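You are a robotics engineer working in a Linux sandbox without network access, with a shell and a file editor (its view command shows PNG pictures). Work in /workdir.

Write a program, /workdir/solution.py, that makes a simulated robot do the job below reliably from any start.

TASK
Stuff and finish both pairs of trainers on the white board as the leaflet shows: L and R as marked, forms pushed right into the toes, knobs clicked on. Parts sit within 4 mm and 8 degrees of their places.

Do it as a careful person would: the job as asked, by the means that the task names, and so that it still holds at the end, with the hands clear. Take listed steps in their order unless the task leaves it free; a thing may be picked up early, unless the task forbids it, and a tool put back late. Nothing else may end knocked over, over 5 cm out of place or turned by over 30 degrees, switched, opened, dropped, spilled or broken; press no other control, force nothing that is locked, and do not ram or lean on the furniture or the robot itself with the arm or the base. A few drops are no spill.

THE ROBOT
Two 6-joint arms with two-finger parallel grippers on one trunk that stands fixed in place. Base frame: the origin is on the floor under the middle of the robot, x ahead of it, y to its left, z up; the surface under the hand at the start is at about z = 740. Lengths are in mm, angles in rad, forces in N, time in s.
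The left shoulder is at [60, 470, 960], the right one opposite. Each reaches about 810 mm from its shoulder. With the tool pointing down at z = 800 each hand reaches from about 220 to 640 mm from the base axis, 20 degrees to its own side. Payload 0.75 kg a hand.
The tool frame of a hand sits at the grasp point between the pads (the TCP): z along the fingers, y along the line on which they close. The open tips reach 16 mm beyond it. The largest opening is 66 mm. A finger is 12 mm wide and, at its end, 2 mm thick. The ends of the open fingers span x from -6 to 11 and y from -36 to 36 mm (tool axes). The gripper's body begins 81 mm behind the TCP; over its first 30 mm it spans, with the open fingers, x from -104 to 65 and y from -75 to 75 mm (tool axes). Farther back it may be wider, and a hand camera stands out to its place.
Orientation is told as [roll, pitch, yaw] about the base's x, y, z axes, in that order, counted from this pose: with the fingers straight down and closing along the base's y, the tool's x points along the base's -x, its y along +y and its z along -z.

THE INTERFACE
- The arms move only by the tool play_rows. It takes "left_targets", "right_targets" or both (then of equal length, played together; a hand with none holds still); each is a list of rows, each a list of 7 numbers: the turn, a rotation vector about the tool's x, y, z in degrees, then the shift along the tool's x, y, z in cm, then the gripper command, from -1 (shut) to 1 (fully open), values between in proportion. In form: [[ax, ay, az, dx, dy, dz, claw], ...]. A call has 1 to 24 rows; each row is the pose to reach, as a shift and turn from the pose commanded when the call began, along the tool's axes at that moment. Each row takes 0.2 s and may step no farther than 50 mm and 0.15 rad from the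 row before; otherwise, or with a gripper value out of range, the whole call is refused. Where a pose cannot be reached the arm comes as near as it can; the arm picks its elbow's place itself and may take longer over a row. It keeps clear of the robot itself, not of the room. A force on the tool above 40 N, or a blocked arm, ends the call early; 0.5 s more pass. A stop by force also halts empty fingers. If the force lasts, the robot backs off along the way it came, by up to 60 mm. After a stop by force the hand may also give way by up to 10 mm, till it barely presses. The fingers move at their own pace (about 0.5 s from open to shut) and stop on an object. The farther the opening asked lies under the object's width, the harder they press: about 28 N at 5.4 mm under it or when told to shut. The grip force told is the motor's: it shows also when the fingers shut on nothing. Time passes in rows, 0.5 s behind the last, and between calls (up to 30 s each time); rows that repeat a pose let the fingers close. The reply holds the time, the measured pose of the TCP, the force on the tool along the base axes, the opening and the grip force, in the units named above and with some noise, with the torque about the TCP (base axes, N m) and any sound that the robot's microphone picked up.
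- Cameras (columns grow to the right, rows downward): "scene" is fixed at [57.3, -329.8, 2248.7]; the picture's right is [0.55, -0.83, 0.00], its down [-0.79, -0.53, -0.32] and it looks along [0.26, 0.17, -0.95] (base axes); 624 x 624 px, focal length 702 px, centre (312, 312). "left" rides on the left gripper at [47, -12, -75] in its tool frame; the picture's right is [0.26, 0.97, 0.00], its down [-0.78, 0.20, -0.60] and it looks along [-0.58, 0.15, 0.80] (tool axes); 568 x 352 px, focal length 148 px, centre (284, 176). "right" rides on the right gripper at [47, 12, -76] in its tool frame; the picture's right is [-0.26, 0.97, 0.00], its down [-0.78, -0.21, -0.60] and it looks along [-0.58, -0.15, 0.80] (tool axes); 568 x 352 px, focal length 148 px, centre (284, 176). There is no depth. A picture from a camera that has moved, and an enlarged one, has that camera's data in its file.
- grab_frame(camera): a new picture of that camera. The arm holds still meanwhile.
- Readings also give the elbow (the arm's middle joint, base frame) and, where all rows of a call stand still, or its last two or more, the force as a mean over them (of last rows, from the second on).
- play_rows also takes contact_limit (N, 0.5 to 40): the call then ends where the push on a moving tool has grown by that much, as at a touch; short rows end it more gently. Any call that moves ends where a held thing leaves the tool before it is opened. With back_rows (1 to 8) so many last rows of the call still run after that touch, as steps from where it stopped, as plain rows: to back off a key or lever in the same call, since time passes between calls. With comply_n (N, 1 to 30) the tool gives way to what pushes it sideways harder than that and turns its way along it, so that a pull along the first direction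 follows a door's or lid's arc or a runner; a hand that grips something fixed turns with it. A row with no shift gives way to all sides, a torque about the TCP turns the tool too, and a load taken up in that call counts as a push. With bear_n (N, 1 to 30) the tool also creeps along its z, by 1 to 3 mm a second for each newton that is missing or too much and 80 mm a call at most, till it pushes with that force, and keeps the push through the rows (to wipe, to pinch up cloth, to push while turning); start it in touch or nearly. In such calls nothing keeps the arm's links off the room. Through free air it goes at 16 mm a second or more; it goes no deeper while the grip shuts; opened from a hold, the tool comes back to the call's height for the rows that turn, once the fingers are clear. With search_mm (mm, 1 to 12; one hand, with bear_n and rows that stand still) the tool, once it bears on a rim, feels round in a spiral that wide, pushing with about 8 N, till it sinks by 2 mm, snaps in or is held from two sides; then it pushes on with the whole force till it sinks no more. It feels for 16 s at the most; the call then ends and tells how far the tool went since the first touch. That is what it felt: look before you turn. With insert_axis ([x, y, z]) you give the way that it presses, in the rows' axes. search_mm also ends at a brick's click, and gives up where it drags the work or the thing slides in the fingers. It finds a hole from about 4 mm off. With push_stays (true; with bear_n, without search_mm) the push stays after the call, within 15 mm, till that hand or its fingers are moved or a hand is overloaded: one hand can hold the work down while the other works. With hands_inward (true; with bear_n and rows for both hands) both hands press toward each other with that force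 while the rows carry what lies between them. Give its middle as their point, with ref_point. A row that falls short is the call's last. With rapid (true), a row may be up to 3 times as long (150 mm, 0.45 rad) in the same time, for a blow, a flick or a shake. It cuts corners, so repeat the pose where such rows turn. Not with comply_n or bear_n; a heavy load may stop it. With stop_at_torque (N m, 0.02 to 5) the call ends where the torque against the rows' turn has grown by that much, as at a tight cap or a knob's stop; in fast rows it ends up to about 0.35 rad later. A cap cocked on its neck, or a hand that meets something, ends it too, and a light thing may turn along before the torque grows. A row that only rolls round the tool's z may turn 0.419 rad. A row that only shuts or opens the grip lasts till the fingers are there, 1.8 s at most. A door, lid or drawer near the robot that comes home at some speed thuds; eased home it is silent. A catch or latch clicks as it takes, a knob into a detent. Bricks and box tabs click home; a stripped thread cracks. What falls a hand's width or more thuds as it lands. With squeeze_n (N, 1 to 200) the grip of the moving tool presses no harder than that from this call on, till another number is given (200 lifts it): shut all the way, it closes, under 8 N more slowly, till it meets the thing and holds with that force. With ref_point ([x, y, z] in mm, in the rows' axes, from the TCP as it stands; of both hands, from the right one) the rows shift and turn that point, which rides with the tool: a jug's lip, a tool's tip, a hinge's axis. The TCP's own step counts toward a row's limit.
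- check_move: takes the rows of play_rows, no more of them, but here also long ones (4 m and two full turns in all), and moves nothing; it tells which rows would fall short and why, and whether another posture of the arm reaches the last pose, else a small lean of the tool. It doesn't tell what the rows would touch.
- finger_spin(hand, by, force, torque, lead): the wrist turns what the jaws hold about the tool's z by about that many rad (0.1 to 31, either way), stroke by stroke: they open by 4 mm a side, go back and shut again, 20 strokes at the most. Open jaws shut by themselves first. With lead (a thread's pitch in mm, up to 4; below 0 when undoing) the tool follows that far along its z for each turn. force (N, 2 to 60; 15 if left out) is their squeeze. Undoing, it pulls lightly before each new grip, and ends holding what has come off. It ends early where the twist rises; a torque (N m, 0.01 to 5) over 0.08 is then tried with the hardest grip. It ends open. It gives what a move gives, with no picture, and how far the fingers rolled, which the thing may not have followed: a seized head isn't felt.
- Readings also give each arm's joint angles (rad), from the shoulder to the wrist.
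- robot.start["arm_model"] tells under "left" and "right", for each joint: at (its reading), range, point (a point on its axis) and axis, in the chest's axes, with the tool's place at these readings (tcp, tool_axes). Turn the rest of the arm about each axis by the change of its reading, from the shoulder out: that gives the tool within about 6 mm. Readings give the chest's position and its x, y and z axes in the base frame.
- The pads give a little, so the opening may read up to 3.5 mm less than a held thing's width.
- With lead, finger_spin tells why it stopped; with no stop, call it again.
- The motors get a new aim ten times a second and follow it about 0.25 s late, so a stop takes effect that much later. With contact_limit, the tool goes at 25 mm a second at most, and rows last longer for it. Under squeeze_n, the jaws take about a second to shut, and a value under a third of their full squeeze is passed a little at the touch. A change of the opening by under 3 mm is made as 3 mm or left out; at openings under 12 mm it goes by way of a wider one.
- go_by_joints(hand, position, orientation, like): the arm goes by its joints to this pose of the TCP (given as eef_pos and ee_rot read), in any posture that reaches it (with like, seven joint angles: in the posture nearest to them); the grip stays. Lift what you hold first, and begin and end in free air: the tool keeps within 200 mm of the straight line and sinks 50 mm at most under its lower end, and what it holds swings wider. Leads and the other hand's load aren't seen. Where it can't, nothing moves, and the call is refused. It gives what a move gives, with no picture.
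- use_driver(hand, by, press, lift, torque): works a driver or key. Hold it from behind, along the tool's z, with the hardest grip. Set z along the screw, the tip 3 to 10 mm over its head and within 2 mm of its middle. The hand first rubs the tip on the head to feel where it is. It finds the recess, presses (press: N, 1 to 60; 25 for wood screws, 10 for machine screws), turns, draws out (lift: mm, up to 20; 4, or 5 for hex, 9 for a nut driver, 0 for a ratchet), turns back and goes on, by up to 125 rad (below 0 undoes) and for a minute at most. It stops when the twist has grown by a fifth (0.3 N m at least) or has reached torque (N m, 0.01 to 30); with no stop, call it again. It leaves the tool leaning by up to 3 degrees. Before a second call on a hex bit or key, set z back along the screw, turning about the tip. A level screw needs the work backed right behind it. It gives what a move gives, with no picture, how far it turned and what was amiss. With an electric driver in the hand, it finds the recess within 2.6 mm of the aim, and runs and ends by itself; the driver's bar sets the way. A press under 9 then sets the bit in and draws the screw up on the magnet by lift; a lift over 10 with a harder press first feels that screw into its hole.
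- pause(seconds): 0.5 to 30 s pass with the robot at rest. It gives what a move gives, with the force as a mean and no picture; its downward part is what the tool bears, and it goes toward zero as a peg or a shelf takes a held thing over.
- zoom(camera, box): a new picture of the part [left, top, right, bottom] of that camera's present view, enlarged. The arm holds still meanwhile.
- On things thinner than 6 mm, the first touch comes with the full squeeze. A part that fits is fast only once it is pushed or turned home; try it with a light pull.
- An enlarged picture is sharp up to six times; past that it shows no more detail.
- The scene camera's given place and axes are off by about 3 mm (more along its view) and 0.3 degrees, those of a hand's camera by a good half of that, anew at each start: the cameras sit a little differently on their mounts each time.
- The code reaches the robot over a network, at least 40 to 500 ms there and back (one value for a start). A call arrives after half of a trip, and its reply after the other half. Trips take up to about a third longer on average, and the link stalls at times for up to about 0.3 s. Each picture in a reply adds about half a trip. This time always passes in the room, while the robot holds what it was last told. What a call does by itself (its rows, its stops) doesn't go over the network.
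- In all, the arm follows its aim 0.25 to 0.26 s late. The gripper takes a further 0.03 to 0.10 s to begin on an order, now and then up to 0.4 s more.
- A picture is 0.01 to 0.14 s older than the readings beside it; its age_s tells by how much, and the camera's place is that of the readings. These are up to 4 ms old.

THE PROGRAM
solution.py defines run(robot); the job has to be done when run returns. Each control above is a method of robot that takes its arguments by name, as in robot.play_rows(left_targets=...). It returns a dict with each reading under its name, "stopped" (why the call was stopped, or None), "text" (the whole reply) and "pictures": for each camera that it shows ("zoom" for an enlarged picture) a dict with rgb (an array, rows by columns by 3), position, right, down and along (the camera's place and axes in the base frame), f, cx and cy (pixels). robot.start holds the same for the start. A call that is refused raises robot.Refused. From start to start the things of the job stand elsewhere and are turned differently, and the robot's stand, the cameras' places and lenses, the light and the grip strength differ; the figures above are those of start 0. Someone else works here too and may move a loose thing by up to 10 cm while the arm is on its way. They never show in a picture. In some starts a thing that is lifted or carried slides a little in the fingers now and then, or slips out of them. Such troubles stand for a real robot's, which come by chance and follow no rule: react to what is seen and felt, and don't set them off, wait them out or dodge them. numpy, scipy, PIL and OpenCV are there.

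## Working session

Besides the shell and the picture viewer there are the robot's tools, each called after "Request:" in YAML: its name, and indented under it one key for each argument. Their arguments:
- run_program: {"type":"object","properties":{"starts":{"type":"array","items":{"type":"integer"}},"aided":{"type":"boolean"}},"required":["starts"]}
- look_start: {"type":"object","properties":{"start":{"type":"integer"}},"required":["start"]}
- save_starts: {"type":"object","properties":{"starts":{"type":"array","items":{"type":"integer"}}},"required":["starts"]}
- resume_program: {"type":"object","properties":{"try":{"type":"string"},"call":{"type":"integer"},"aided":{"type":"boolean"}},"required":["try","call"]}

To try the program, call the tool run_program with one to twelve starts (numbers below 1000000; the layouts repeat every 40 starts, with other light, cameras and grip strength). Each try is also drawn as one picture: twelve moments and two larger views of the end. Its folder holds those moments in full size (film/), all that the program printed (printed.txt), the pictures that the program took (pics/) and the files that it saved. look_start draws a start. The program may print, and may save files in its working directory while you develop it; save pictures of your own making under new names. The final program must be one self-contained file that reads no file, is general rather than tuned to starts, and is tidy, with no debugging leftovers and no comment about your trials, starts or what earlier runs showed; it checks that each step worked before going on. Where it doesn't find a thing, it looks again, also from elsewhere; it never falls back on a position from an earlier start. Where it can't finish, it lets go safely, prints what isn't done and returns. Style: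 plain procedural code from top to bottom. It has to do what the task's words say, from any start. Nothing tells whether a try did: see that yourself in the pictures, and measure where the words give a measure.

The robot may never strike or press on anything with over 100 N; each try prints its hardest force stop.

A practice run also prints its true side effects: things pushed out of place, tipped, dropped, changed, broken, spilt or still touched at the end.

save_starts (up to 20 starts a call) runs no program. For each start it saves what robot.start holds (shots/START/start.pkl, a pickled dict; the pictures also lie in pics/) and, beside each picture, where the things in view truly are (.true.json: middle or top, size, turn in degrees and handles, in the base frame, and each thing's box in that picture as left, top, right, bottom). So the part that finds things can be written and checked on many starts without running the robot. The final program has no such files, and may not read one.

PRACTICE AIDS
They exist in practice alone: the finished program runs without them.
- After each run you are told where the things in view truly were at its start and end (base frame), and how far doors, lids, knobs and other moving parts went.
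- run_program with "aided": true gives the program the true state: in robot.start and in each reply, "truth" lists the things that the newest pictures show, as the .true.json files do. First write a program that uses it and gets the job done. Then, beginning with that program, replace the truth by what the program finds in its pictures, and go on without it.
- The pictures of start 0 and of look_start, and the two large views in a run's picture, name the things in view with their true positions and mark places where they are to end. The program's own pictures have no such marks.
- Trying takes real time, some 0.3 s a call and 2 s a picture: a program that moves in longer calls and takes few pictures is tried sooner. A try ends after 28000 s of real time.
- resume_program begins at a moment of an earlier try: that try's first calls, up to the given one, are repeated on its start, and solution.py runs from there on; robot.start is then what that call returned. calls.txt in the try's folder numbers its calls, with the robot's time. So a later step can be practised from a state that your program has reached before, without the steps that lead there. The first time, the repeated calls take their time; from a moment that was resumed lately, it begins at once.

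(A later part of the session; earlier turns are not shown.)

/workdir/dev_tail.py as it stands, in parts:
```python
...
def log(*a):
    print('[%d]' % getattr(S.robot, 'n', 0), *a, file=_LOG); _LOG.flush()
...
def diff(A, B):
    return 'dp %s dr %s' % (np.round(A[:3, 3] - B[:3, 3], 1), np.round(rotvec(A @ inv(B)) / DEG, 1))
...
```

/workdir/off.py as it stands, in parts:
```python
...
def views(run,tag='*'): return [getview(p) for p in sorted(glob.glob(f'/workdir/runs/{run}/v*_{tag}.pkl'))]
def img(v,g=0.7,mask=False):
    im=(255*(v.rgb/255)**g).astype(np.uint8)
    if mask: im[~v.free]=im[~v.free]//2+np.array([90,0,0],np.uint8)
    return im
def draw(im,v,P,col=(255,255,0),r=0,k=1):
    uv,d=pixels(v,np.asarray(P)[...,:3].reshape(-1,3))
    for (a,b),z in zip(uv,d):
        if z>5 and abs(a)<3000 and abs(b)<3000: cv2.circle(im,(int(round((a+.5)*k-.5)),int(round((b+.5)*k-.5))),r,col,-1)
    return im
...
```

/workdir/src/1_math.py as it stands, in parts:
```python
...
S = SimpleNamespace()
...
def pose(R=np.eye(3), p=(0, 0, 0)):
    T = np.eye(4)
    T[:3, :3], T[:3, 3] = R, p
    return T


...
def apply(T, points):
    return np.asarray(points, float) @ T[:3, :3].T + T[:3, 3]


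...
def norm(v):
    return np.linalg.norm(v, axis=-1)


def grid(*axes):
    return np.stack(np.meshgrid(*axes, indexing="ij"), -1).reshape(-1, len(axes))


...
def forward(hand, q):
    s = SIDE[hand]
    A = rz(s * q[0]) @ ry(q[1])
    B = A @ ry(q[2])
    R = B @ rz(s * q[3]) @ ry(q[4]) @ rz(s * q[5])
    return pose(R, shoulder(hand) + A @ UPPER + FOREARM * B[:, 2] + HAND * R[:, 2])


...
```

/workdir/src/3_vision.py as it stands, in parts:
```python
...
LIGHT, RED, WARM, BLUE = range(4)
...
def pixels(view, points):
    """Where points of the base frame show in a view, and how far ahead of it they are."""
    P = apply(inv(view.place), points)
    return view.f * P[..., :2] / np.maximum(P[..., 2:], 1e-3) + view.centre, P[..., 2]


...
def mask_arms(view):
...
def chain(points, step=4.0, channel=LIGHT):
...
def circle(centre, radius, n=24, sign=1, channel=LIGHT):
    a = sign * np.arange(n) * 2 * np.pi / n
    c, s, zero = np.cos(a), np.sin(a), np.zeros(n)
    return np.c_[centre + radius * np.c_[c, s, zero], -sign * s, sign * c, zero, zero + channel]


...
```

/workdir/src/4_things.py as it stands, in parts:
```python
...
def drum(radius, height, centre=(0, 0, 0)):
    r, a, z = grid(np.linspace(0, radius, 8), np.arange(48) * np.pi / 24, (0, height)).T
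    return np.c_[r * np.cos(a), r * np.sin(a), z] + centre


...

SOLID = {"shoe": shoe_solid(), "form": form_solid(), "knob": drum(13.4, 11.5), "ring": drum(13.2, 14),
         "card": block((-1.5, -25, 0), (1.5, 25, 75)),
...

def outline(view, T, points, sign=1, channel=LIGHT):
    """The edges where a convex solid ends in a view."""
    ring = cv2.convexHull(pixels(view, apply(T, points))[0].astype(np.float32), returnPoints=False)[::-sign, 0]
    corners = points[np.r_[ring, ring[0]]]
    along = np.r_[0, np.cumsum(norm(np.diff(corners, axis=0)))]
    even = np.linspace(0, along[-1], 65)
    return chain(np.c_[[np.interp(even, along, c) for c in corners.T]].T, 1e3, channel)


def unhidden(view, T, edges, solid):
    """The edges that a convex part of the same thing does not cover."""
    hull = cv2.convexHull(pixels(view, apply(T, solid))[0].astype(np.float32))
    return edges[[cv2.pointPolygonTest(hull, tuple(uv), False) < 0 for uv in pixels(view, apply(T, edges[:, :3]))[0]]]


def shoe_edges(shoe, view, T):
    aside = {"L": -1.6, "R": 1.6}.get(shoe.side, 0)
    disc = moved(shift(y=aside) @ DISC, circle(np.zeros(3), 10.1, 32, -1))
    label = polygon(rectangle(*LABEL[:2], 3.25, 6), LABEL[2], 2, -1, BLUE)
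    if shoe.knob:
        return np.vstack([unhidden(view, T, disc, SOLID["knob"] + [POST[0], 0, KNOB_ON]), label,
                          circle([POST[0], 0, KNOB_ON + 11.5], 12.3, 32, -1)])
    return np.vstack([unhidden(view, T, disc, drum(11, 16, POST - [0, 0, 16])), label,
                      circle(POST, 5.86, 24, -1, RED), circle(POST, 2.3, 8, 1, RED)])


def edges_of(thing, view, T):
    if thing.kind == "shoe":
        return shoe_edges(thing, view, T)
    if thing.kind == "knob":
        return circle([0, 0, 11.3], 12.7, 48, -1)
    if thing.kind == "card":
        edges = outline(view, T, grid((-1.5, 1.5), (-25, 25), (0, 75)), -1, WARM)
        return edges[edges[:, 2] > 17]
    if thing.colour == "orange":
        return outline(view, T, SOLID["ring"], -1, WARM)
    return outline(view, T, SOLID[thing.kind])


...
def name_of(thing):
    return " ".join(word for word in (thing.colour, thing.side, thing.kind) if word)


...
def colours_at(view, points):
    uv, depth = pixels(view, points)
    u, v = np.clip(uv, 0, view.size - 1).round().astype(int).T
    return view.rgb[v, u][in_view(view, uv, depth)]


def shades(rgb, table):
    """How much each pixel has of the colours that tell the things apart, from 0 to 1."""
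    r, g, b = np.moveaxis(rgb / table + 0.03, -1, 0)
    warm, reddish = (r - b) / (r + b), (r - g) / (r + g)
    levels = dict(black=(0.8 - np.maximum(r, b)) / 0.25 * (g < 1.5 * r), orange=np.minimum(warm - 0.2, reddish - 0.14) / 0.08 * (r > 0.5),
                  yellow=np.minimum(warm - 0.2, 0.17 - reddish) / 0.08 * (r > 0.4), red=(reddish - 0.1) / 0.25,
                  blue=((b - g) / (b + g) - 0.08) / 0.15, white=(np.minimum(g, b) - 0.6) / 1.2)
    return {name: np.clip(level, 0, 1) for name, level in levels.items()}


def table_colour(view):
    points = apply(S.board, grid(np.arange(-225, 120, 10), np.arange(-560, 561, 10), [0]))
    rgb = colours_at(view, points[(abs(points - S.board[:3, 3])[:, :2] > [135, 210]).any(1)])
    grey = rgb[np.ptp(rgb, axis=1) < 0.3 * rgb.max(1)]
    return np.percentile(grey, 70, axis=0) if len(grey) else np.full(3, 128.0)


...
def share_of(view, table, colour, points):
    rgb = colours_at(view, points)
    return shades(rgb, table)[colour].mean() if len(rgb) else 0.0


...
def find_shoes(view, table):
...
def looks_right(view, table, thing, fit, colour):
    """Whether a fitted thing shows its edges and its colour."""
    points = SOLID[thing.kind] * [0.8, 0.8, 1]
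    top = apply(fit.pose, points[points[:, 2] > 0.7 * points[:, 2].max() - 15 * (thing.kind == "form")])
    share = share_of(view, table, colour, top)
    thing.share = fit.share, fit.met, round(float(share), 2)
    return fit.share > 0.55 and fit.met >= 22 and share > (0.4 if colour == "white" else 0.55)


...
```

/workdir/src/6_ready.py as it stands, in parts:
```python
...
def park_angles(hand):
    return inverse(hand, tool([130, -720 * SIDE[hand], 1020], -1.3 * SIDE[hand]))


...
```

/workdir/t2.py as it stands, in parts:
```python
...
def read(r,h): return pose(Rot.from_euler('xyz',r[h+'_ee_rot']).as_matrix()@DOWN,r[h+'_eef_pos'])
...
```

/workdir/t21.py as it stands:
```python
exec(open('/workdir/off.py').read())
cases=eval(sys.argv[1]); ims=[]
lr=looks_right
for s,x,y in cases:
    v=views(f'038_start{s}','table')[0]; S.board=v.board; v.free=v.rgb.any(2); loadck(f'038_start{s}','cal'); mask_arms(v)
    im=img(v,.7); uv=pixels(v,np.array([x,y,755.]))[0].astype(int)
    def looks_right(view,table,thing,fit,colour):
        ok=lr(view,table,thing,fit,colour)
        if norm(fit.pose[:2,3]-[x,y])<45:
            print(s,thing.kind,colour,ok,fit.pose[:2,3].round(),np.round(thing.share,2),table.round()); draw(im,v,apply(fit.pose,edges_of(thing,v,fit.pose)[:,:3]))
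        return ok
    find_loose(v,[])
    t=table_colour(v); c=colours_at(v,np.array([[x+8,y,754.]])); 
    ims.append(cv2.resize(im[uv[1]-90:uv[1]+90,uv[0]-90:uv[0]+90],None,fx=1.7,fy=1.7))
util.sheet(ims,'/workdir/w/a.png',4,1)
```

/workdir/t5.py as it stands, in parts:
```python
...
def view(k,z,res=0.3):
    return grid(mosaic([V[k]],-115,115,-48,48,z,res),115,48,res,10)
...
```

```bash
cd /workdir && cat exp/e3.py exp/e9.py exp/e14.py exp/e15.py; ls; ls runs | tail -30
```

```text
TIP = shift(4, 0, 16)
def tip(p, toward=0, lean=0, roll=0): return tool(p, toward, lean, roll) @ inv(TIP)
SH = np.vstack([circle([41.4, .6, 77.6], 5.86, 20, -1, RED), moved(pose(ry(.23), [79.6, -1.1, 53.9]), circle([0, 0, 0], 10.1, 24, -1))])
def tr(name, p):
    t = min(truths(name), key=lambda t: norm(np.array(t['centre'][:2]) - p[:2]))
    return {k: t[k] for k in t if k in ('centre', 'yaw', 'tilt', 'foot_top_z', 'now')}
def snap(p, tag, r=130):
    keep(look('scene', box_corners(shift(*p), (-r, -r, -40), (r, r, 40))), tag)
def experiment(robot):
    restore(robot, '/workdir/runs/007_start0/ck_cal.pkl')
    h = 'left'; arm = S.arm[h]
    F = flat(522.3, 240.4, 6.5 * DEG)
    to, lean = -20 * DEG, 35 * DEG
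    post = apply(F, [41.4, .6, 66.5])
    G = tip(post + 5 * np.array([np.cos(to), np.sin(to), 0]), to, lean)
    arm.claw = 40 / 33 - 1
    swing(h, joints_for(h, shift(z=110) @ G))
    glide(h, shift(z=25) @ G); settle(h, shift(z=25) @ G)
    keep(look(h), 'above')
    glide(h, G, step=6); settle(h, G, 1.2, 2); log(diff(where(h), G))
    set_claw(h, 0); log('width', arm.width, S.robot.last['text'][-200:])
    held = inv(where(h)) @ F
    keep(look(h), 'held'); log(tr('trainer', post))
    log(glide(h, shift(z=70) @ G, step=8)); log(diff(where(h), shift(z=70) @ G), arm.width, arm.force)
    keep(look(h), 'lift'); log(tr('trainer', post))
    B = S.board @ flat(2, 150, 0, FLOOR)
    P = B @ inv(held)
    log(glide(h, shift(z=60) @ P)); settle(h, shift(z=60) @ P); log(arm.lead * 1000)
    keep(look(h), 'over'); log(tr('trainer', B[:3, 3])); snap(B[:3, 3] + [0, 0, 80], 'over')
    log(glide(h, P, step=6)); log(diff(where(h), P), arm.force)
    keep(look(h), 'down'); log(tr('trainer', B[:3, 3]))
    set_claw(h, 36)
    glide(h, shift(-20, 0, 100) @ P)
    keep(look(h), 'done'); log(tr('trainer', B[:3, 3]))
    swing(h, joints_for(h, tool([340, 290, 930], -0.6, 0.3)))
    snap(B[:3, 3] + [0, 0, 30], 'done')
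    checkpoint('shoe')
def experiment(robot):
    restore(robot, '/workdir/runs/009_start0/ck_shoe.pkl')
    h = 'left'; arm = S.arm[h]
    F = flat(350.5, 273.6, -88.2 * DEG)
    B = S.board @ flat(2, 149.5, 0, 8); O = np.array([489, 114, 748.])
    G = F @ tip([5, 0, 7], 0, 40 * DEG)
    arm.claw = 1
    swing(h, joints_for(h, shift(z=110) @ G))
    glide(h, shift(z=35) @ G)
    glide(h, G, step=6); settle(h, G); log(diff(where(h), G))
    set_claw(h, 0, squeeze_n=200)
    keep(near(h), 'shut'); log(tr('form', F[:3, 3]), arm.width)
    glide(h, shift(z=130) @ G)
    held = inv(G) @ F
    def at(x, z, th): return B @ pose(ry(th * DEG), [x, 0, z]) @ inv(held)
    swing(h, joints_for(h, at(-68, 160, 45)))
    glide(h, at(-68, 125, 45))
    keep(near(h), 'over'); new = inv(where(h)) @ form_pose(O); log('moved in hand', show(inv(held) @ new))
    checkpoint('over')
    for s in ((-68, 92, 45), (-58, 78, 45), (-45, 72, 40), (-35, 70, 35), (-25, 70, 35), (-15, 70, 35)):
        st = glide(h, at(*s), step=4)
        keep(near(h), 'in'); log(s, st, diff(where(h), at(*s)), arm.width, '\n   ', state(O))
        if st or norm(where(h)[:3, 3] - at(*s)[:3, 3]) > 6: break
    checkpoint('in')
    set_claw(h, 66)
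    keep(near(h), 'open'); log(state(O))
    glide(h, shift(z=70) @ where(h), step=6)
    keep(near(h), 'out'); log(state(O))
    checkpoint('out')
def experiment(robot):
    restore(robot, '/workdir/runs/016_start0/ck_out.pkl')
    h = 'left'; arm = S.arm[h]
    B = S.board @ flat(4, 149, 0, 8); O = np.array([491, 113, 748.])
    def at(x, z, L=0, y=0, roll=0): return B @ tip([x, y, z], 0, L * DEG, roll * DEG)
    def tp(): return apply(inv(B), apply(where(h), [4, 0, 16]))
    set_claw(h, 0)
    glide(h, at(-68, 90))
    for i in range(6):
        glide(h, at(-68, 58), at(-68, 41), step=4); p = tp(); near(h); log('down', p, state(O))
        if p[2] < 45: break
        glide(h, at(-58, 41, 0, 4), at(-34, 41, 0, 6), step=3); p = tp(); near(h); log('  drag', p, state(O))
        glide(h, at(-38, 60))
    checkpoint('behind')
    for s in ((-60, 38, 5), (-45, 32, 15), (-33, 27, 20), (-28, 30, 20), (-22, 42, 20), (-14, 42, 22), (-8, 42, 24), (-3, 42, 24), (2, 42, 24), (7, 42, 24)):
        st = glide(h, at(*s), step=3)
        keep(near(h), 'in'); log(s, st, tp(), state(O))
        if st or norm(where(h)[:3, 3] - at(*s)[:3, 3]) > 9: break
    glide(h, at(-35, 45, 20), at(-45, 110, 15), step=6)
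    keep(near(h), 'out'); log(state(O))
def experiment(robot):
    restore(robot, '/workdir/runs/023_start0/ck_behind.pkl')
    h = 'left'; arm = S.arm[h]
    B = S.board @ flat(9, 146.5, 0, 8); O = np.array([496, 110.5, 748.])
    def at(x, z, L=0, y=0, roll=180): return B @ tip([x, y, z], 0, L * DEG, roll * DEG)
    def tp(): return apply(inv(B), apply(where(h), [4, 0, 16]))
    glide(h, at(-72, 46, 0, 0, 0), at(-42, 46, 10, 0, 0), step=4); glide(h, at(-48, 50, 10, 0, 0), at(-50, 130, 15, 0, 0))
    swing(h, joints_for(h, at(-50, 130, 15)))
    glide(h, at(-47, 80, 10), at(-45, 24, 10), step=8)
    checkpoint('low')
    def arc(u, over):
        a = u * 28 * DEG; L = 22 + 16 * u
        E = np.array([22 - 45.5 * np.cos(a) + over, 64 + 45.5 * np.sin(a)])
        l = L * DEG; s, f = 37.5, 17
        return (E[0] + s * np.sin(l) - f * np.cos(l), E[1] - s * np.cos(l) - f * np.sin(l), L)
    for s in ((-32, 23, 21), arc(0, 1.5), arc(.25, 1.5), arc(.5, 1.5), arc(.75, 1.5), arc(1, 1.5), arc(1, 4), arc(1, 7)):
        st = glide(h, at(*s), step=3)
        keep(near(h), 'in'); log(np.array(s), st, tp(), state(O))
        if st or norm(where(h)[:3, 3] - at(*s)[:3, 3]) > 8: break
    glide(h, at(-35, 48, 22), at(-45, 110, 15), step=6)
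    keep(near(h), 'out'); log(state(O))
__pycache__
bak
build.sh
dev.py
dev_tail.py
exp
exp.py
kin.py
last.py
lib0.py
models.py
off.py
pics
runs
shots
solution.py
src
start0
t1.py
t10.py
t11.py
t12.py
t2.py
t20.py
t21.py
t3.py
t4.py
t5.py
t6.py
t7.py
t8.py
t9.py
util.py
vis.py
w
x.sh
018_start0
019_start0
020_start0
021_start0
022_start0
023_start0
024_start0
025_start0
026_start0
027_start0
028_start0
029_start0
030_start0
031_start0
032_start0
033_start0
034_start0
035_start0
036_start0
037_start0
038_start1
038_start10
038_start13
038_start14
038_start18
038_start2
038_start3
038_start5
038_start6
038_start9
```

View /workdir/start0/pics/000_scene.png

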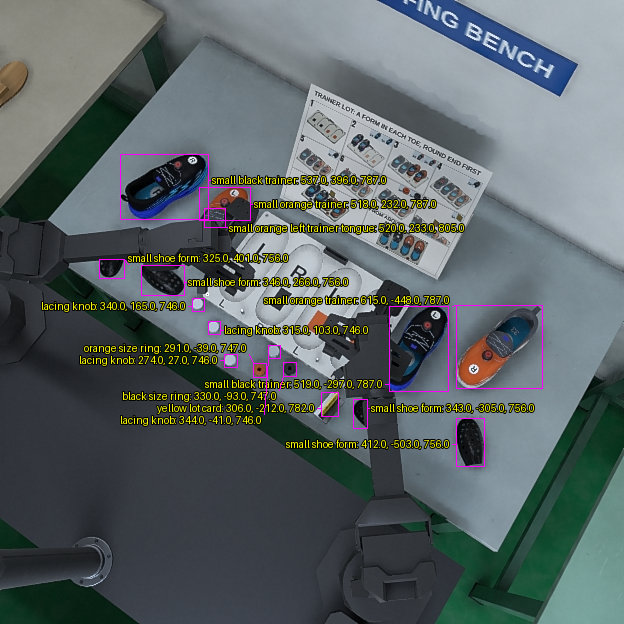

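```bash
cd /workdir && cat exp/e19.py exp/e21.py exp/e22.py exp/e23.py; cat shots/0/pics/*scene.true.json 2>/dev/null | head -c 2500; ls shots/0 shots/0/pics
```

```text
def experiment(robot):
    restore(robot, '/workdir/runs/009_start0/ck_shoe.pkl')
    h = 'left'; arm = S.arm[h]
    B = S.board @ flat(2, 149.5, 0, 8); O = np.array([489, 114, 748.])
    K = flat(*(np.array([340, 165]) + OFF[:2]))
    to, lean = 0 * DEG, 35 * DEG
    G = K @ tip([4 * np.cos(to), 4 * np.sin(to), 3], to, lean)
    arm.claw = 45 / 33 - 1
    swing(h, joints_for(h, shift(z=110) @ G))
    keep(look(h, box_corners(K, (-30, -30, 0), (30, 30, 12))), 'knob')
    glide(h, shift(z=25) @ G); settle(h, shift(z=25) @ G)
    keep(near(h), 'above')
    glide(h, G, step=6); settle(h, G, 1.2, 2); log(diff(where(h), G))
    set_claw(h, 0); log('width', arm.width)
    held = inv(where(h)) @ K
    keep(near(h), 'held'); log(tr('knob', K[:3, 3]))
    glide(h, shift(z=130) @ G)
    keep(near(h), 'lift'); log(tr('knob', K[:3, 3]), arm.width)
    P = B @ shift(41.4, 0, 77.6) @ inv(held)
    glide(h, shift(z=40) @ P); glide(h, shift(z=12) @ P); settle(h, shift(z=12) @ P)
    keep(near(h), 'over'); log(tr('knob', O, O), state(O)); sound()
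    checkpoint('over')
    for dz in (3, 0, -3, -6, -10, -14, -18, -24, -30, -36):
        st = glide(h, shift(z=dz) @ P, step=3)
        txt = S.robot.last['text']
        keep(near(h), 'press'); log(dz, st, diff(where(h), P), arm.force, arm.width, sound(), '\n    ', tr('knob', O, O), state(O))
        if st: break
    log(txt)
    glide(h, shift(z=-6) @ P)
    set_claw(h, 45); glide(h, shift(z=50) @ P)
    keep(near(h), 'done'); log(tr('knob', O, O), state(O), sound())
    log([t for t in S.robot.truth if 'knob' in t['name']])
def experiment(robot):
    restore(robot, '/workdir/runs/009_start0/ck_shoe.pkl')
    jump('left', park_angles('left'))
    h = 'right'; arm = S.arm[h]
    O = S.board[:3, 3] + [119, 0, 0] - OFF
    K = flat(*(np.array([306, -212]) + OFF[:2]), 83 * DEG, 745)
    G = K @ tip([4, 0, 66], 0, 55 * DEG)
    arm.claw = 1
    swing(h, joints_for(h, shift(z=110) @ G))
    keep(look(h, box_corners(K, (-30, -40, -5), (30, 40, 80))), 'card')
    glide(h, G @ shift(z=-30)); settle(h, G @ shift(z=-30))
    keep(look(h, box_corners(K, (-30, -40, -5), (30, 40, 80))), 'above')
    glide(h, G, step=6); settle(h, G, 1.2, 2); log(diff(where(h), G))
    checkpoint('pre')
    set_claw(h, 0); log('width', arm.width, sound())
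    held = inv(where(h)) @ K
    keep(near(h), 'held'); log(tr('card', K[:3, 3]))
    glide(h, shift(z=30) @ G, step=6); glide(h, shift(z=130) @ G)
    keep(look(h), 'lift'); log(tr('card', K[:3, 3]), arm.width)
    P = S.board @ shift(119, 0, 31) @ inv(held)
    swing(h, joints_for(h, shift(z=90) @ P))
    glide(h, shift(z=8) @ P); settle(h, shift(z=8) @ P)
    keep(look(h, box_corners(S.board @ shift(119), (-20, -40, 10), (20, 40, 110))), 'over'); log(tr('card', O, O))
    checkpoint('over')
    for dz in (0, -4, -8, -12, -16, -22):
        st = glide(h, shift(z=dz) @ P, step=3)
        keep(look(h, box_corners(S.board @ shift(119), (-20, -40, 10), (20, 40, 60))), 'in'); log(dz, st, diff(where(h), P), arm.width, sound(), tr('card', O, O))
        if st: break
    set_claw(h, 66); glide(h, shift(-30, 0, 40) @ P)
    keep(look(h, box_corners(S.board @ shift(119), (-20, -40, 10), (20, 40, 110))), 'done'); log(tr('card', O, O), sound())
def experiment(robot):
    restore(robot, '/workdir/runs/035_start0/ck_pre.pkl')
    h = 'right'; arm = S.arm[h]
    O = S.board[:3, 3] + [119, 0, 0] - OFF
    K = flat(*(np.array([306, -212]) + OFF[:2]), 83 * DEG, 745)
    glide(h, where(h) @ shift(z=-30))
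    al, be, L, psi = 4 * DEG, 14 * DEG, 62 * DEG, 30 * DEG
    C = pose(rx(be) @ ry(-al), (0, 0, 0))
    z = C[:3, :3].T @ np.array([np.sin(L) * np.cos(psi), np.sin(L) * np.sin(psi), -np.cos(L)])
    y = np.array([0, 1, 0]) - z[1] * z; y /= norm(y); log('phi', np.arcsin(z[1]) / DEG)
    G = K @ pose(np.c_[np.cross(y, z), y, z], (0, 0, 68)) @ shift(-2, 0, -16 + 5 + 25 * abs(z[1]))
    glide(h, G @ shift(z=-35)); glide(h, G, step=6); settle(h, G, 1.2, 2); log(diff(where(h), G))
    set_claw(h, 0); log('width', arm.width, sound())
    held = inv(where(h)) @ K
    keep(near(h), 'held'); log(tr('card', K[:3, 3]))
    glide(h, shift(z=30) @ G, step=6); glide(h, shift(z=130) @ G)
    keep(look(h), 'lift'); log(tr('card', K[:3, 3]), arm.width)
    take_readings(S.robot.pause(seconds=15)); near(h); log(tr('card', K[:3, 3]), arm.width)
    P = S.board @ shift(119, -24.5, 31) @ C @ shift(y=25) @ inv(held)
    swing(h, joints_for(h, shift(z=90) @ P))
    glide(h, shift(z=8) @ P); settle(h, shift(z=8) @ P)
    keep(look(h, box_corners(S.board @ shift(119), (-20, -40, 10), (20, 40, 110))), 'over'); log(tr('card', O, O), arm.width)
    checkpoint('over')
    for dz in (0, -4, -8):
        st = glide(h, shift(z=dz) @ P, step=3)
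        keep(look(h, box_corners(S.board @ shift(119), (-20, -40, 10), (20, 40, 60))), 'in'); log(dz, st, diff(where(h), P), arm.width, sound(), tr('card', O, O))
        if st: break
    set_claw(h, 66); 
    keep(look(h, box_corners(S.board @ shift(119), (-20, -40, 10), (20, 40, 110))), 'open'); log(tr('card', O, O), sound())
    glide(h, where(h) @ shift(z=-40))
    keep(look(h, box_corners(S.board @ shift(119), (-20, -40, 10), (20, 40, 110))), 'done'); log(tr('card', O, O), sound())
    swing(h, joints_for(h, tool([400, -200, 1000], .6, .5)))
    for q2 in (.6, .5, .45, .4, .35, .3, .25, .3, .4):
        q = np.array([.6, 1.36 - q2 / 2 + .1, q2, .2, .5, 0]); q[1] -= .15
        st = swing(h, q); f = arm.force.copy(); e = (arm.q - q) * 1000
        T = forward(h, q); st2 = swing(h, q + [0, .015, 0, 0, -.02, 0])
        log(q2, T[:3, 3], st, f, e, st2, arm.force)
def experiment(robot):
    restore(robot, '/workdir/runs/009_start0/ck_shoe.pkl')
    jump('left', park_angles('left'))
    h = 'right'; arm = S.arm[h]
    O = S.board[:3, 3] + [-110, -100, 0] - OFF
    K = flat(*(np.array([291, -39]) + OFF[:2]))
    to, lean = 20 * DEG, 25 * DEG
    G = K @ tip([3 * np.cos(to), 3 * np.sin(to), 4], to, lean)
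    arm.claw = 45 / 33 - 1
    swing(h, joints_for(h, shift(z=110) @ G))
    keep(look(h, box_corners(K, (-30, -30, 0), (30, 30, 12))), 'ring')
    glide(h, shift(z=25) @ G); settle(h, shift(z=25) @ G)
    glide(h, G, step=6); settle(h, G, 1.2, 2); log(diff(where(h), G))
    set_claw(h, 0); log('width', arm.width)
    held = inv(where(h)) @ K
    keep(near(h), 'held'); log(tr('orange size ring', K[:3, 3]))
    glide(h, shift(z=100) @ G)
    P = S.board @ shift(-110, -100, 36) @ inv(held)
    glide(h, shift(z=70) @ P); glide(h, shift(z=8) @ P); settle(h, shift(z=8) @ P)
    keep(near(h), 'over'); log(tr('orange size ring', O, O)); sound()
    for dz in (0, -4, -10, -16, -20):
        st = glide(h, shift(z=dz) @ P, step=3)
        keep(near(h), 'press'); log(dz, st, diff(where(h), P), arm.width, sound(), tr('orange size ring', O, O))
    set_claw(h, 45); glide(h, shift(z=70) @ P)
    keep(near(h), 'done'); log(tr('orange size ring', O, O), sound())
    swing(h, joints_for(h, tool([400, -200, 1000], .6, .5)))
    look('scene'); log([t for t in S.robot.truth if 'leaf' in t['name']])
    for q2 in (.6, .5, .45, .4, .35, .3, .25, .3, .4):
        q = np.array([1.1, 1.36 - q2 / 2 + .1, q2, .2, .5, 0]); q[1] -= .15
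        st = swing(h, q); f = arm.force.copy(); e = (arm.q - q) * 1000
        T = forward(h, q); st2 = swing(h, q + [0, .015, 0, 0, -.02, 0])
        log(q2, T[:3, 3], st, f, e, st2, arm.force)
    look(h); log([t for t in S.robot.truth if 'leaf' in t['name']])
{"time_s": 0.0, "things": [{"name": "small black trainer", "centre": [519.0, -297.0, 787.0], "size": [81.0, 222.0, 94.0], "yaw": -91.0, "tilt": 0, "foot_top_z": [740.0, 834.0], "box": [389, 306, 448, 391]}, {"name": "small shoe form", "centre": [325.0, 401.0, 756.0], "size": [57.0, 102.0, 32.0], "yaw": 115.0, "tilt": 0, "foot_top_z": [740.0, 772.0], "box": [99, 259, 124, 278]}, {"name": "small black trainer", "centre": [537.0, 396.0, 787.0], "size": [81.0, 222.0, 94.0], "yaw": -108.0, "tilt": 0, "foot_top_z": [740.0, 834.0], "box": [120, 154, 208, 219]}, {"name": "small shoe form", "centre": [346.0, 266.0, 756.0], "size": [57.0, 102.0, 32.0], "yaw": -178.0, "tilt": 0, "foot_top_z": [740.0, 772.0], "box": [141, 265, 184, 295]}, {"name": "small orange trainer", "centre": [518.0, 232.0, 787.0], "size": [81.0, 222.0, 94.0], "yaw": -83.0, "tilt": 0, "foot_top_z": [740.0, 834.0], "box": [199, 187, 250, 220]}, {"name": "small shoe form", "centre": [343.0, -305.0, 756.0], "size": [57.0, 102.0, 32.0], "yaw": -3.0, "tilt": 0, "foot_top_z": [740.0, 772.0], "box": [353, 399, 367, 428]}, {"name": "small orange trainer", "centre": [615.0, -448.0, 787.0], "size": [81.0, 222.0, 94.0], "yaw": 75.0, "tilt": 0, "foot_top_z": [740.0, 834.0], "box": [456, 305, 542, 388]}, {"name": "small shoe form", "centre": [412.0, -503.0, 756.0], "size": [57.0, 102.0, 32.0], "yaw": -51.0, "tilt": 0, "foot_top_z": [740.0, 772.0], "box": [456, 418, 484, 466]}, {"name": "black size ring", "centre": [330.0, -93.0, 747.0], "size": [27.0, 26.0, 14.0], "yaw":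 17.0, "tilt": 0, "foot_top_z": [740.0, 754.0], "box": [283, 362, 296, 376]}, {"name": "orange size ring", "centre": [291.0, -39.0, 747.0], "size": [27.0, 26.0, 14.0], "yaw": -9.0, "tilt": 0, "foot_top_z": [740.0, 754.0], "box": [253, 363, 266, 377]}, {"name": "yellow lot card", "centre": [306.0, -212.0, 782.0], "size": [50.0, 3.0, 75.0], "yaw": -7.0, "tilt": 0, "foot_top_z": [745.0, 820.0], "box": [321, 392, 338, 416]}, {"name": "lacing knob", "centre": [340.0, 165.0, 746.0], "size": [27.0, 27.0, 12.0], "yaw": -17.0, "tilt": 0, "foot_top_z": [740.0, 751.0], "box": [192, 298, 204, 311]}, {"name": "lacing knob", "centre": [315.0, 103.0, 746.0], "size": [27.0, 27.0, 12.0], "yaw": -178.0, "tilt": 0, "foot_top_z": [740.0, 751.0], "box": [208, 321, 220, 334]}, {"name": "lacing knob", "centre": [274.0, 27.0, 746.0], "size": [27.0, 27.0, 12.0], "yaw": -160.0, "tilt": 0, "foot_top_z": [740.0, 751.0], "box": [224, 354, 237, 367]}, {"name": "lacing knobshots/0:
pics
start.pkl

shots/0/pics:
000_left.json
000_left.png
000_left.true.json
000_right.json
000_right.png
000_right.true.json
000_scene.json
000_scene.png
000_scene.true.json
```

```bash
cd /workdir && python3 - <<'E'
import re
p='src/4_things.py'; s=open(p).read()
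s=s.replace("circle([0, 0, 11.3], 12.7, 48, -1)","circle([0, 0, 11.3], 12.0, 48, -1)").replace("KNOB_ON + 11.5], 12.3, 32","KNOB_ON + 11.3], 12.0, 32")
s=s.replace('"ring": drum(13.2, 14)','"ring": drum(12.8, 14)')
open(p,'w').write(s)
E
python3 t20.py '038_start*'
```

```text
s/038_start1 5.0s MISS small shoe form [285.0, 421.0, 756.0]
    MISS small shoe form [315.0, -292.0, 756.0]
    MISS black size ring [229.0, -149.0, 747.0]
    MISS yellow lot card [268.0, -203.0, 782.0]
    MISS lacing knob [244.0, 63.0, 746.0]
    MISS lacing knob [235.0, -103.0, 746.0]
    BAD orange L shoe d [-1.55  0.16] yaw -0.2 0.73 0.59
    bR0.58 oL0.54 oL0.59 oR0.60 off [ 0.19 -3.33]
/038_start10 3.8s MISS black size ring [335.0, 59.0, 747.0]
    bR0.63 oL0.61 bL0.59 oR0.59 off [-4.12  4.57]
/038_start13 4.4s bR0.63 oL0.60 bL0.61 oR0.62 off [3.64 0.5 ]
/038_start14 5.0s MISS black size ring [432.0, -73.0, 747.0]
    MISS orange size ring [367.0, -90.0, 747.0]
    bR0.61 oL0.60 bL0.59 oR0.57 off [2.33 8.1 ]
/038_start18 4.7s MISS black size ring [378.0, -123.0, 747.0]
    bR0.60 oL0.61 bL0.58 oR0.62 off [-1.68 -5.92]
s/038_start2 5.2s bR0.60 oL0.58 bL0.61 oR0.55 off [-2.29  1.73]
s/038_start3 5.3s MISS black size ring [423.0, -135.0, 747.0]
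    bR0.60 oL0.60 bL0.57 oR0.62 off [-3.25  3.55]
s/038_start5 5.3s BAD black R shoe d [-2.45  1.82] yaw 0.1 0.72 0.51
    bR0.51 oL0.59 bL0.61 oR0.61 off [ 1.6  -1.85]
s/038_start6 4.4s MISS black size ring [398.0, -86.0, 747.0]
    bR0.63 oL0.60 bL0.58 oR0.61 off [-3.01  0.99]
s/038_start9 4.8s MISS black size ring [339.0, -186.0, 747.0]
    MISS orange size ring [283.0, -181.0, 747.0]
    bR0.60 oL0.61 bL0.58 oR0.58 off [ 0.69 -1.01]
```

```bash
cd /workdir && python3 t21.py "[(14,432,-73),(14,367,-90),(10,335,59),(18,378,-123),(9,339,-186),(9,283,-181),(1,229,-149),(1,268,-203),(1,244,63),(1,235,-103),(1,315,-292),(1,285,421)]"
```

```text
14 form black False [438. -39.] [ 0.17 11.    0.3 ] [127. 141. 149.]
14 ring black False [435. -65.] [ 0.5  32.    0.99] [127. 141. 149.]
14 ring orange False [369. -81.] [ 0.52 33.    0.62] [127. 141. 149.]
10 form black False [331. 101.] [ 0.2  13.    0.26] [ 97. 102.  98.]
10 ring black False [332.  63.] [ 0.5 32.   1. ] [ 97. 102.  98.]
18 ring black False [ 375. -135.] [ 0.44 28.    0.83] [133. 137. 128.]
9 form black False [ 359. -182.] [ 0.2  13.    0.24] [122. 125. 117.]
9 ring black False [ 340. -186.] [ 0.5 32.   1. ] [122. 125. 117.]
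9 ring orange False [ 284. -183.] [ 0.5 32.   0.6] [122. 125. 117.]
1 form black False [ 197. -169.] [ 0.17 11.    0.9 ] [100. 100.  93.]
1 knob white False [245.  59.] [ 0.81 39.    0.39] [100. 100.  93.]
```

View /workdir/w/a.png

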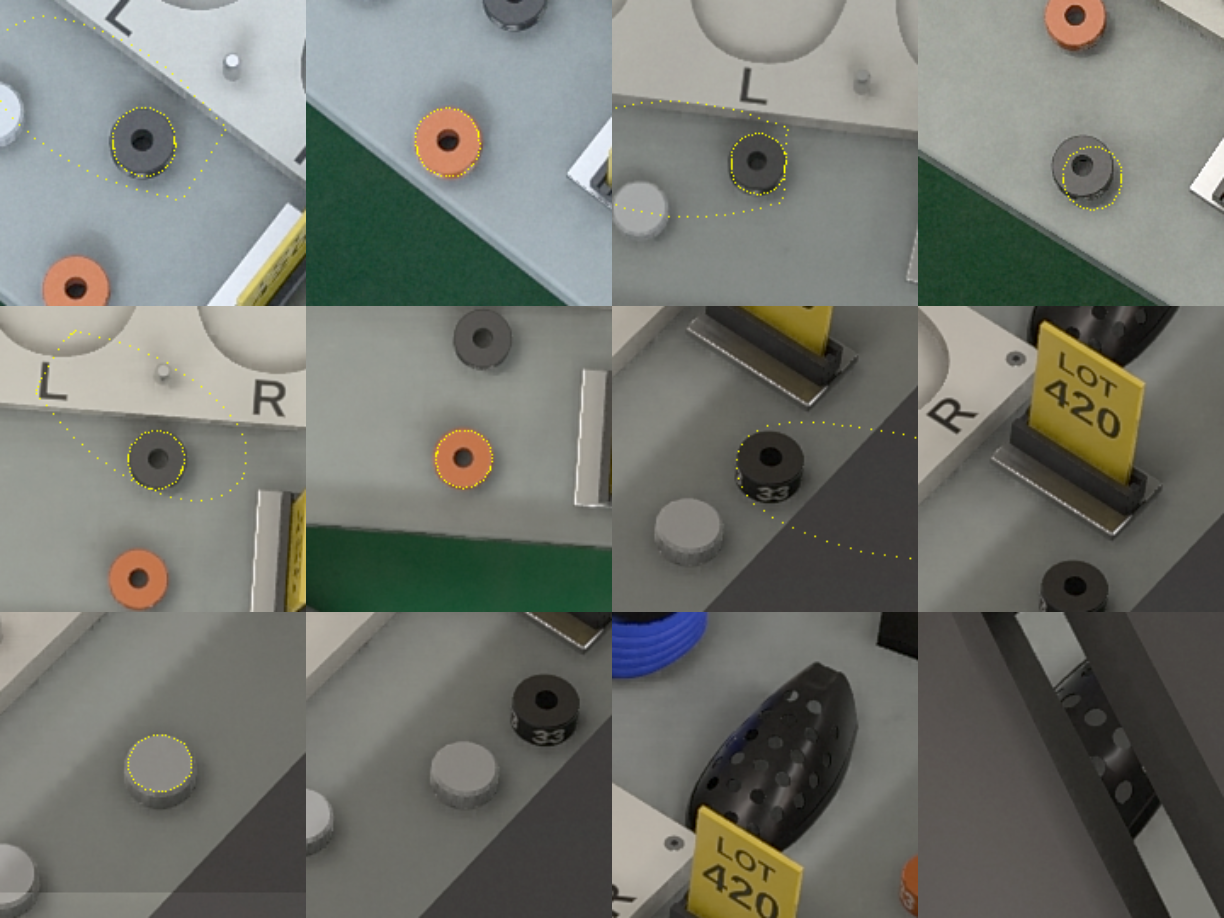

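```bash
cd /workdir && python3 - <<'E'
p='src/4_things.py'; s=open(p).read()
old=s[s.index("def outline("):s.index("def unhidden(")]
new='''def outline(view, T, points, sign=1, channel=LIGHT):
    """The edges where a convex solid ends in a view."""
    uv = pixels(view, apply(T, points))[0].astype(np.float32)
    ring = cv2.convexHull(uv, returnPoints=False)[::-sign, 0]
    ring = np.r_[ring, ring[0]]
    along = np.r_[0, np.cumsum(norm(np.diff(uv[ring], axis=0)))]
    even = np.linspace(0, along[-1], 65)
    return chain(np.c_[[np.interp(even, along, c) for c in points[ring].T]].T, 1e3, channel)


'''
s=s.replace(old,new).replace('drum(12.8, 14)','drum(13.2, 14)')
s=s.replace("white=(np.minimum(g, b) - 0.6) / 1.2)","white=0.4 + 0.6 * np.log(np.minimum(g, b)))")
s=s.replace('(0.4 if colour == "white" else 0.55)','(0.3 if colour == "white" else 0.5)')
open(p,'w').write(s)
for p in ('t20.py','t21.py'):
    s=open(p).read()
    s=s.replace("mask_arms(v)","park(); mask_arms(v)")
    s=s.replace("exec(open('/workdir/off.py').read())\n","exec(open('/workdir/off.py').read())\ndef park():\n    for h,a in S.arm.items(): a.q=park_angles(h); a.read=forward(h,a.q)\n")
    open(p,'w').write(s)
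E
python3 t20.py '038_start*' -v | grep -E "start|MISS|FALSE|BAD|ring|knob" | cut -c1-110 | head -100
```

```text
s/038_start1 5.7s MISS small shoe form [285.0, 421.0, 756.0]
    MISS black size ring [229.0, -149.0, 747.0]
    BAD orange L shoe d [-1.64  0.28] yaw -0.2 0.73 0.59
     orange ring d [-0.67  0.65] yaw 0.0 [ 0.8  51.    0.65] 0
     knob d [0.75 0.12] yaw 0.0 [ 0.9  43.    0.52] 0
     knob d [ 0.63 -0.13] yaw 0.0 [ 0.81 39.    0.43] 0
     knob d [ 0.34 -0.17] yaw 0.0 [ 0.75 36.    0.59] 0
     knob d [ 0.18 -0.09] yaw 0.0 [ 0.75 36.    0.4 ] 0
/038_start10 3.9s MISS orange size ring [263.0, 281.0, 747.0]
     black ring d [0.72 0.09] yaw 0.0 [ 0.8 51.   1. ] 0
     knob d [-0.1  0.1] yaw 0.0 [ 0.79 38.    0.63] 0
     knob d [ 0.1  -0.22] yaw 0.0 [ 0.69 33.    0.62] 0
     knob d [-0.08 -0.21] yaw 0.0 [ 0.83 40.    0.61] 0
     knob d [ 0.24 -0.3 ] yaw 0.0 [ 0.73 35.    0.6 ] 0
/038_start13 4.5s  black L shoe d [-0.63  0.  ] yaw -0.8 0.66 0.61
     black ring d [0.   0.24] yaw 0.0 [ 0.83 53.    1.  ] 0
     orange ring d [ 0.7  -0.02] yaw 0.0 [ 0.7  45.    0.63] 0
     knob d [ 1.01 -0.24] yaw 0.0 [ 0.77 37.    0.62] 0
     knob d [0.6  0.73] yaw 0.0 [ 0.83 40.    0.62] 0
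     knob d [1.03 0.33] yaw 0.0 [ 0.62 30.    0.6 ] 0
     knob d [ 0.72 -0.04] yaw 0.0 [ 0.56 27.    0.6 ] 0
/038_start14 5.7s  black L shoe d [-1.21 -0.35] yaw -0.3 0.71 0.59
     black ring d [0. 0.] yaw 0.0 [ 0.8 51.   1. ] 0
     orange ring d [-0.37  0.14] yaw 0.0 [ 0.58 37.    0.64] 0
     knob d [0.23 0.01] yaw 0.0 [ 0.88 42.    0.66] 0
     knob d [ 0.71 -0.16] yaw 0.0 [ 0.85 41.    0.65] 0
     knob d [ 0.42 -0.01] yaw 0.0 [ 0.81 39.    0.67] 0
     knob d [-0.1   0.53] yaw 0.0 [ 0.69 33.    0.66] 0
/038_start18 5.0s MISS orange size ring [434.0, -84.0, 747.0]
     black ring d [0.5  0.23] yaw 0.0 [ 0.81 52.    0.85] 0
     knob d [-0.52 -0.39] yaw 0.0 [ 0.9  43.    0.68] 0
     knob d [-0.01  0.02] yaw 0.0 [ 0.92 44.    0.66] 0
     knob d [-0.13 -0.47] yaw 0.0 [ 0.9 43.   0.7] 0
     knob d [0.44 0.03] yaw 0.0 [ 0.94 45.    0.69] 0
s/038_start2 5.3s  black L shoe d [-0.57  0.56] yaw -0.3 0.81 0.61
     black ring d [ 0.24 -0.18] yaw 0.0 [ 0.84 46.    1.  ] 0
     orange ring d [-0.29 -0.99] yaw 0.0 [ 0.78 50.    1.  ] 0
     knob d [ 0.63 -0.95] yaw 0.0 [ 0.83 40.    0.56] 0
     knob d [ 0.21 -0.07] yaw 0.0 [ 0.83 40.    0.56] 0
     knob d [ 0.47 -0.27] yaw 0.0 [ 0.81 39.    0.56] 0
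     knob d [ 0.1  -0.88] yaw 0.0 [ 0.71 34.    0.57] 0
s/038_start3 5.0s  black L shoe d [0.68 0.26] yaw 0.3 0.8 0.57
     black ring d [0.55 0.51] yaw 0.0 [ 0.86 55.    0.85] 0
     orange ring d [0.   0.12] yaw 0.0 [ 0.61 39.    0.57] 0
     knob d [-0.41 -0.08] yaw 0.0 [ 0.88 42.    0.67] 0
     knob d [-0.46  0.08] yaw 0.0 [ 0.83 40.    0.66] 0
     knob d [-0.08 -0.32] yaw 0.0 [ 0.83 40.    0.7 ] 0
     knob d [ 0.29 -0.34] yaw 0.0 [ 0.92 44.    0.66] 0
s/038_start5 5.4s  black L shoe d [0.5  1.48] yaw 0.4 0.78 0.61
    BAD black R shoe d [-2.45  1.82] yaw 0.1 0.72 0.51
     black ring d [ 0.95 -1.28] yaw 0.0 [ 0.88 56.    1.  ] 0
     orange ring d [ 0.12 -1.21] yaw 0.0 [ 0.77 49.    0.71] 0
     knob d [-0.79 -0.7 ] yaw 0.0 [ 0.79 38.    0.59] 0
     knob d [-0.83 -0.49] yaw 0.0 [ 0.9  43.    0.58] 0
     knob d [ 0.   -0.71] yaw 0.0 [ 0.79 38.    0.59] 0
     knob d [-0.47 -0.86] yaw 0.0 [ 0.85 41.    0.6 ] 0
s/038_start6 4.6s  black L shoe d [-0.01  0.38] yaw -0.6 0.85 0.58
     black ring d [ 0.26 -0.07] yaw 0.0 [ 0.86 55.    1.  ] 0
     orange ring d [ 0.49 -0.27] yaw 0.0 [ 0.8  51.    0.59] 0
     knob d [0.04 0.63] yaw 0.0 [ 0.9  43.    0.69] 0
     knob d [ 0.1  -0.04] yaw 0.0 [ 0.9  43.    0.68] 0
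     knob d [0.21 0.31] yaw 0.0 [ 0.88 42.    0.67] 0
     knob d [0.14 0.07] yaw 0.0 [ 0.79 38.    0.64] 0
s/038_start9 4.3s  black L shoe d [ 0.49 -0.09] yaw -0.3 0.72 0.58
     black ring d [0.38 0.  ] yaw 0.0 [ 0.89 57.    1.  ] 0
     orange ring d [ 0.43 -0.3 ] yaw 0.0 [ 0.91 58.    0.62] 0
     knob d [ 0.  -0.3] yaw 0.0 [ 0.81 39.    0.69] 0
     knob d [-0.29  0.24] yaw 0.0 [ 0.88 42.    0.68] 0
     knob d [ 0.1  -0.22] yaw 0.0 [ 0.81 39.    0.67] 0
     knob d [-0.31  0.31] yaw 0.0 [ 0.73 35.    0.64] 0
```

```bash
cd /workdir && cat > /tmp/t.py <<'E'
exec(open('/workdir/off.py').read())
v=views('038_start1','table')[0]; S.board=v.board; v.free=v.rgb.any(2)
t=table_colour(v); im=img(v,.7)
for s in find_shoes(v,t):
    P=apply(s.pose, grid((58, 64, 70), (-18, -14, 14, 18), [54])); print(name_of(s), s.pose[:2,3], colours_at(v,P).mean(0), t, share_of(v,t,'orange',P)); draw(im,v,P,r=1)
cv2.imwrite('/workdir/w/a.png',cv2.resize(im,(1000,1000),interpolation=cv2.INTER_AREA)[...,::-1])
E
python3 /tmp/t.py
```

```text
black R shoe [461.18 382.45] [17.25 15.58 14.83] [100. 100.  93.] 0.0
orange L shoe [ 489.64 -332.17] [40.92 22.08 20.5 ] [100. 100.  93.] 0.25
orange L shoe [469.84 237.1 ] [124.08  51.33  22.25] [100. 100.  93.] 0.9166667
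orange R shoe [ 575.79 -504.06] [150.58  61.5   24.83] [100. 100.  93.] 1.0
```

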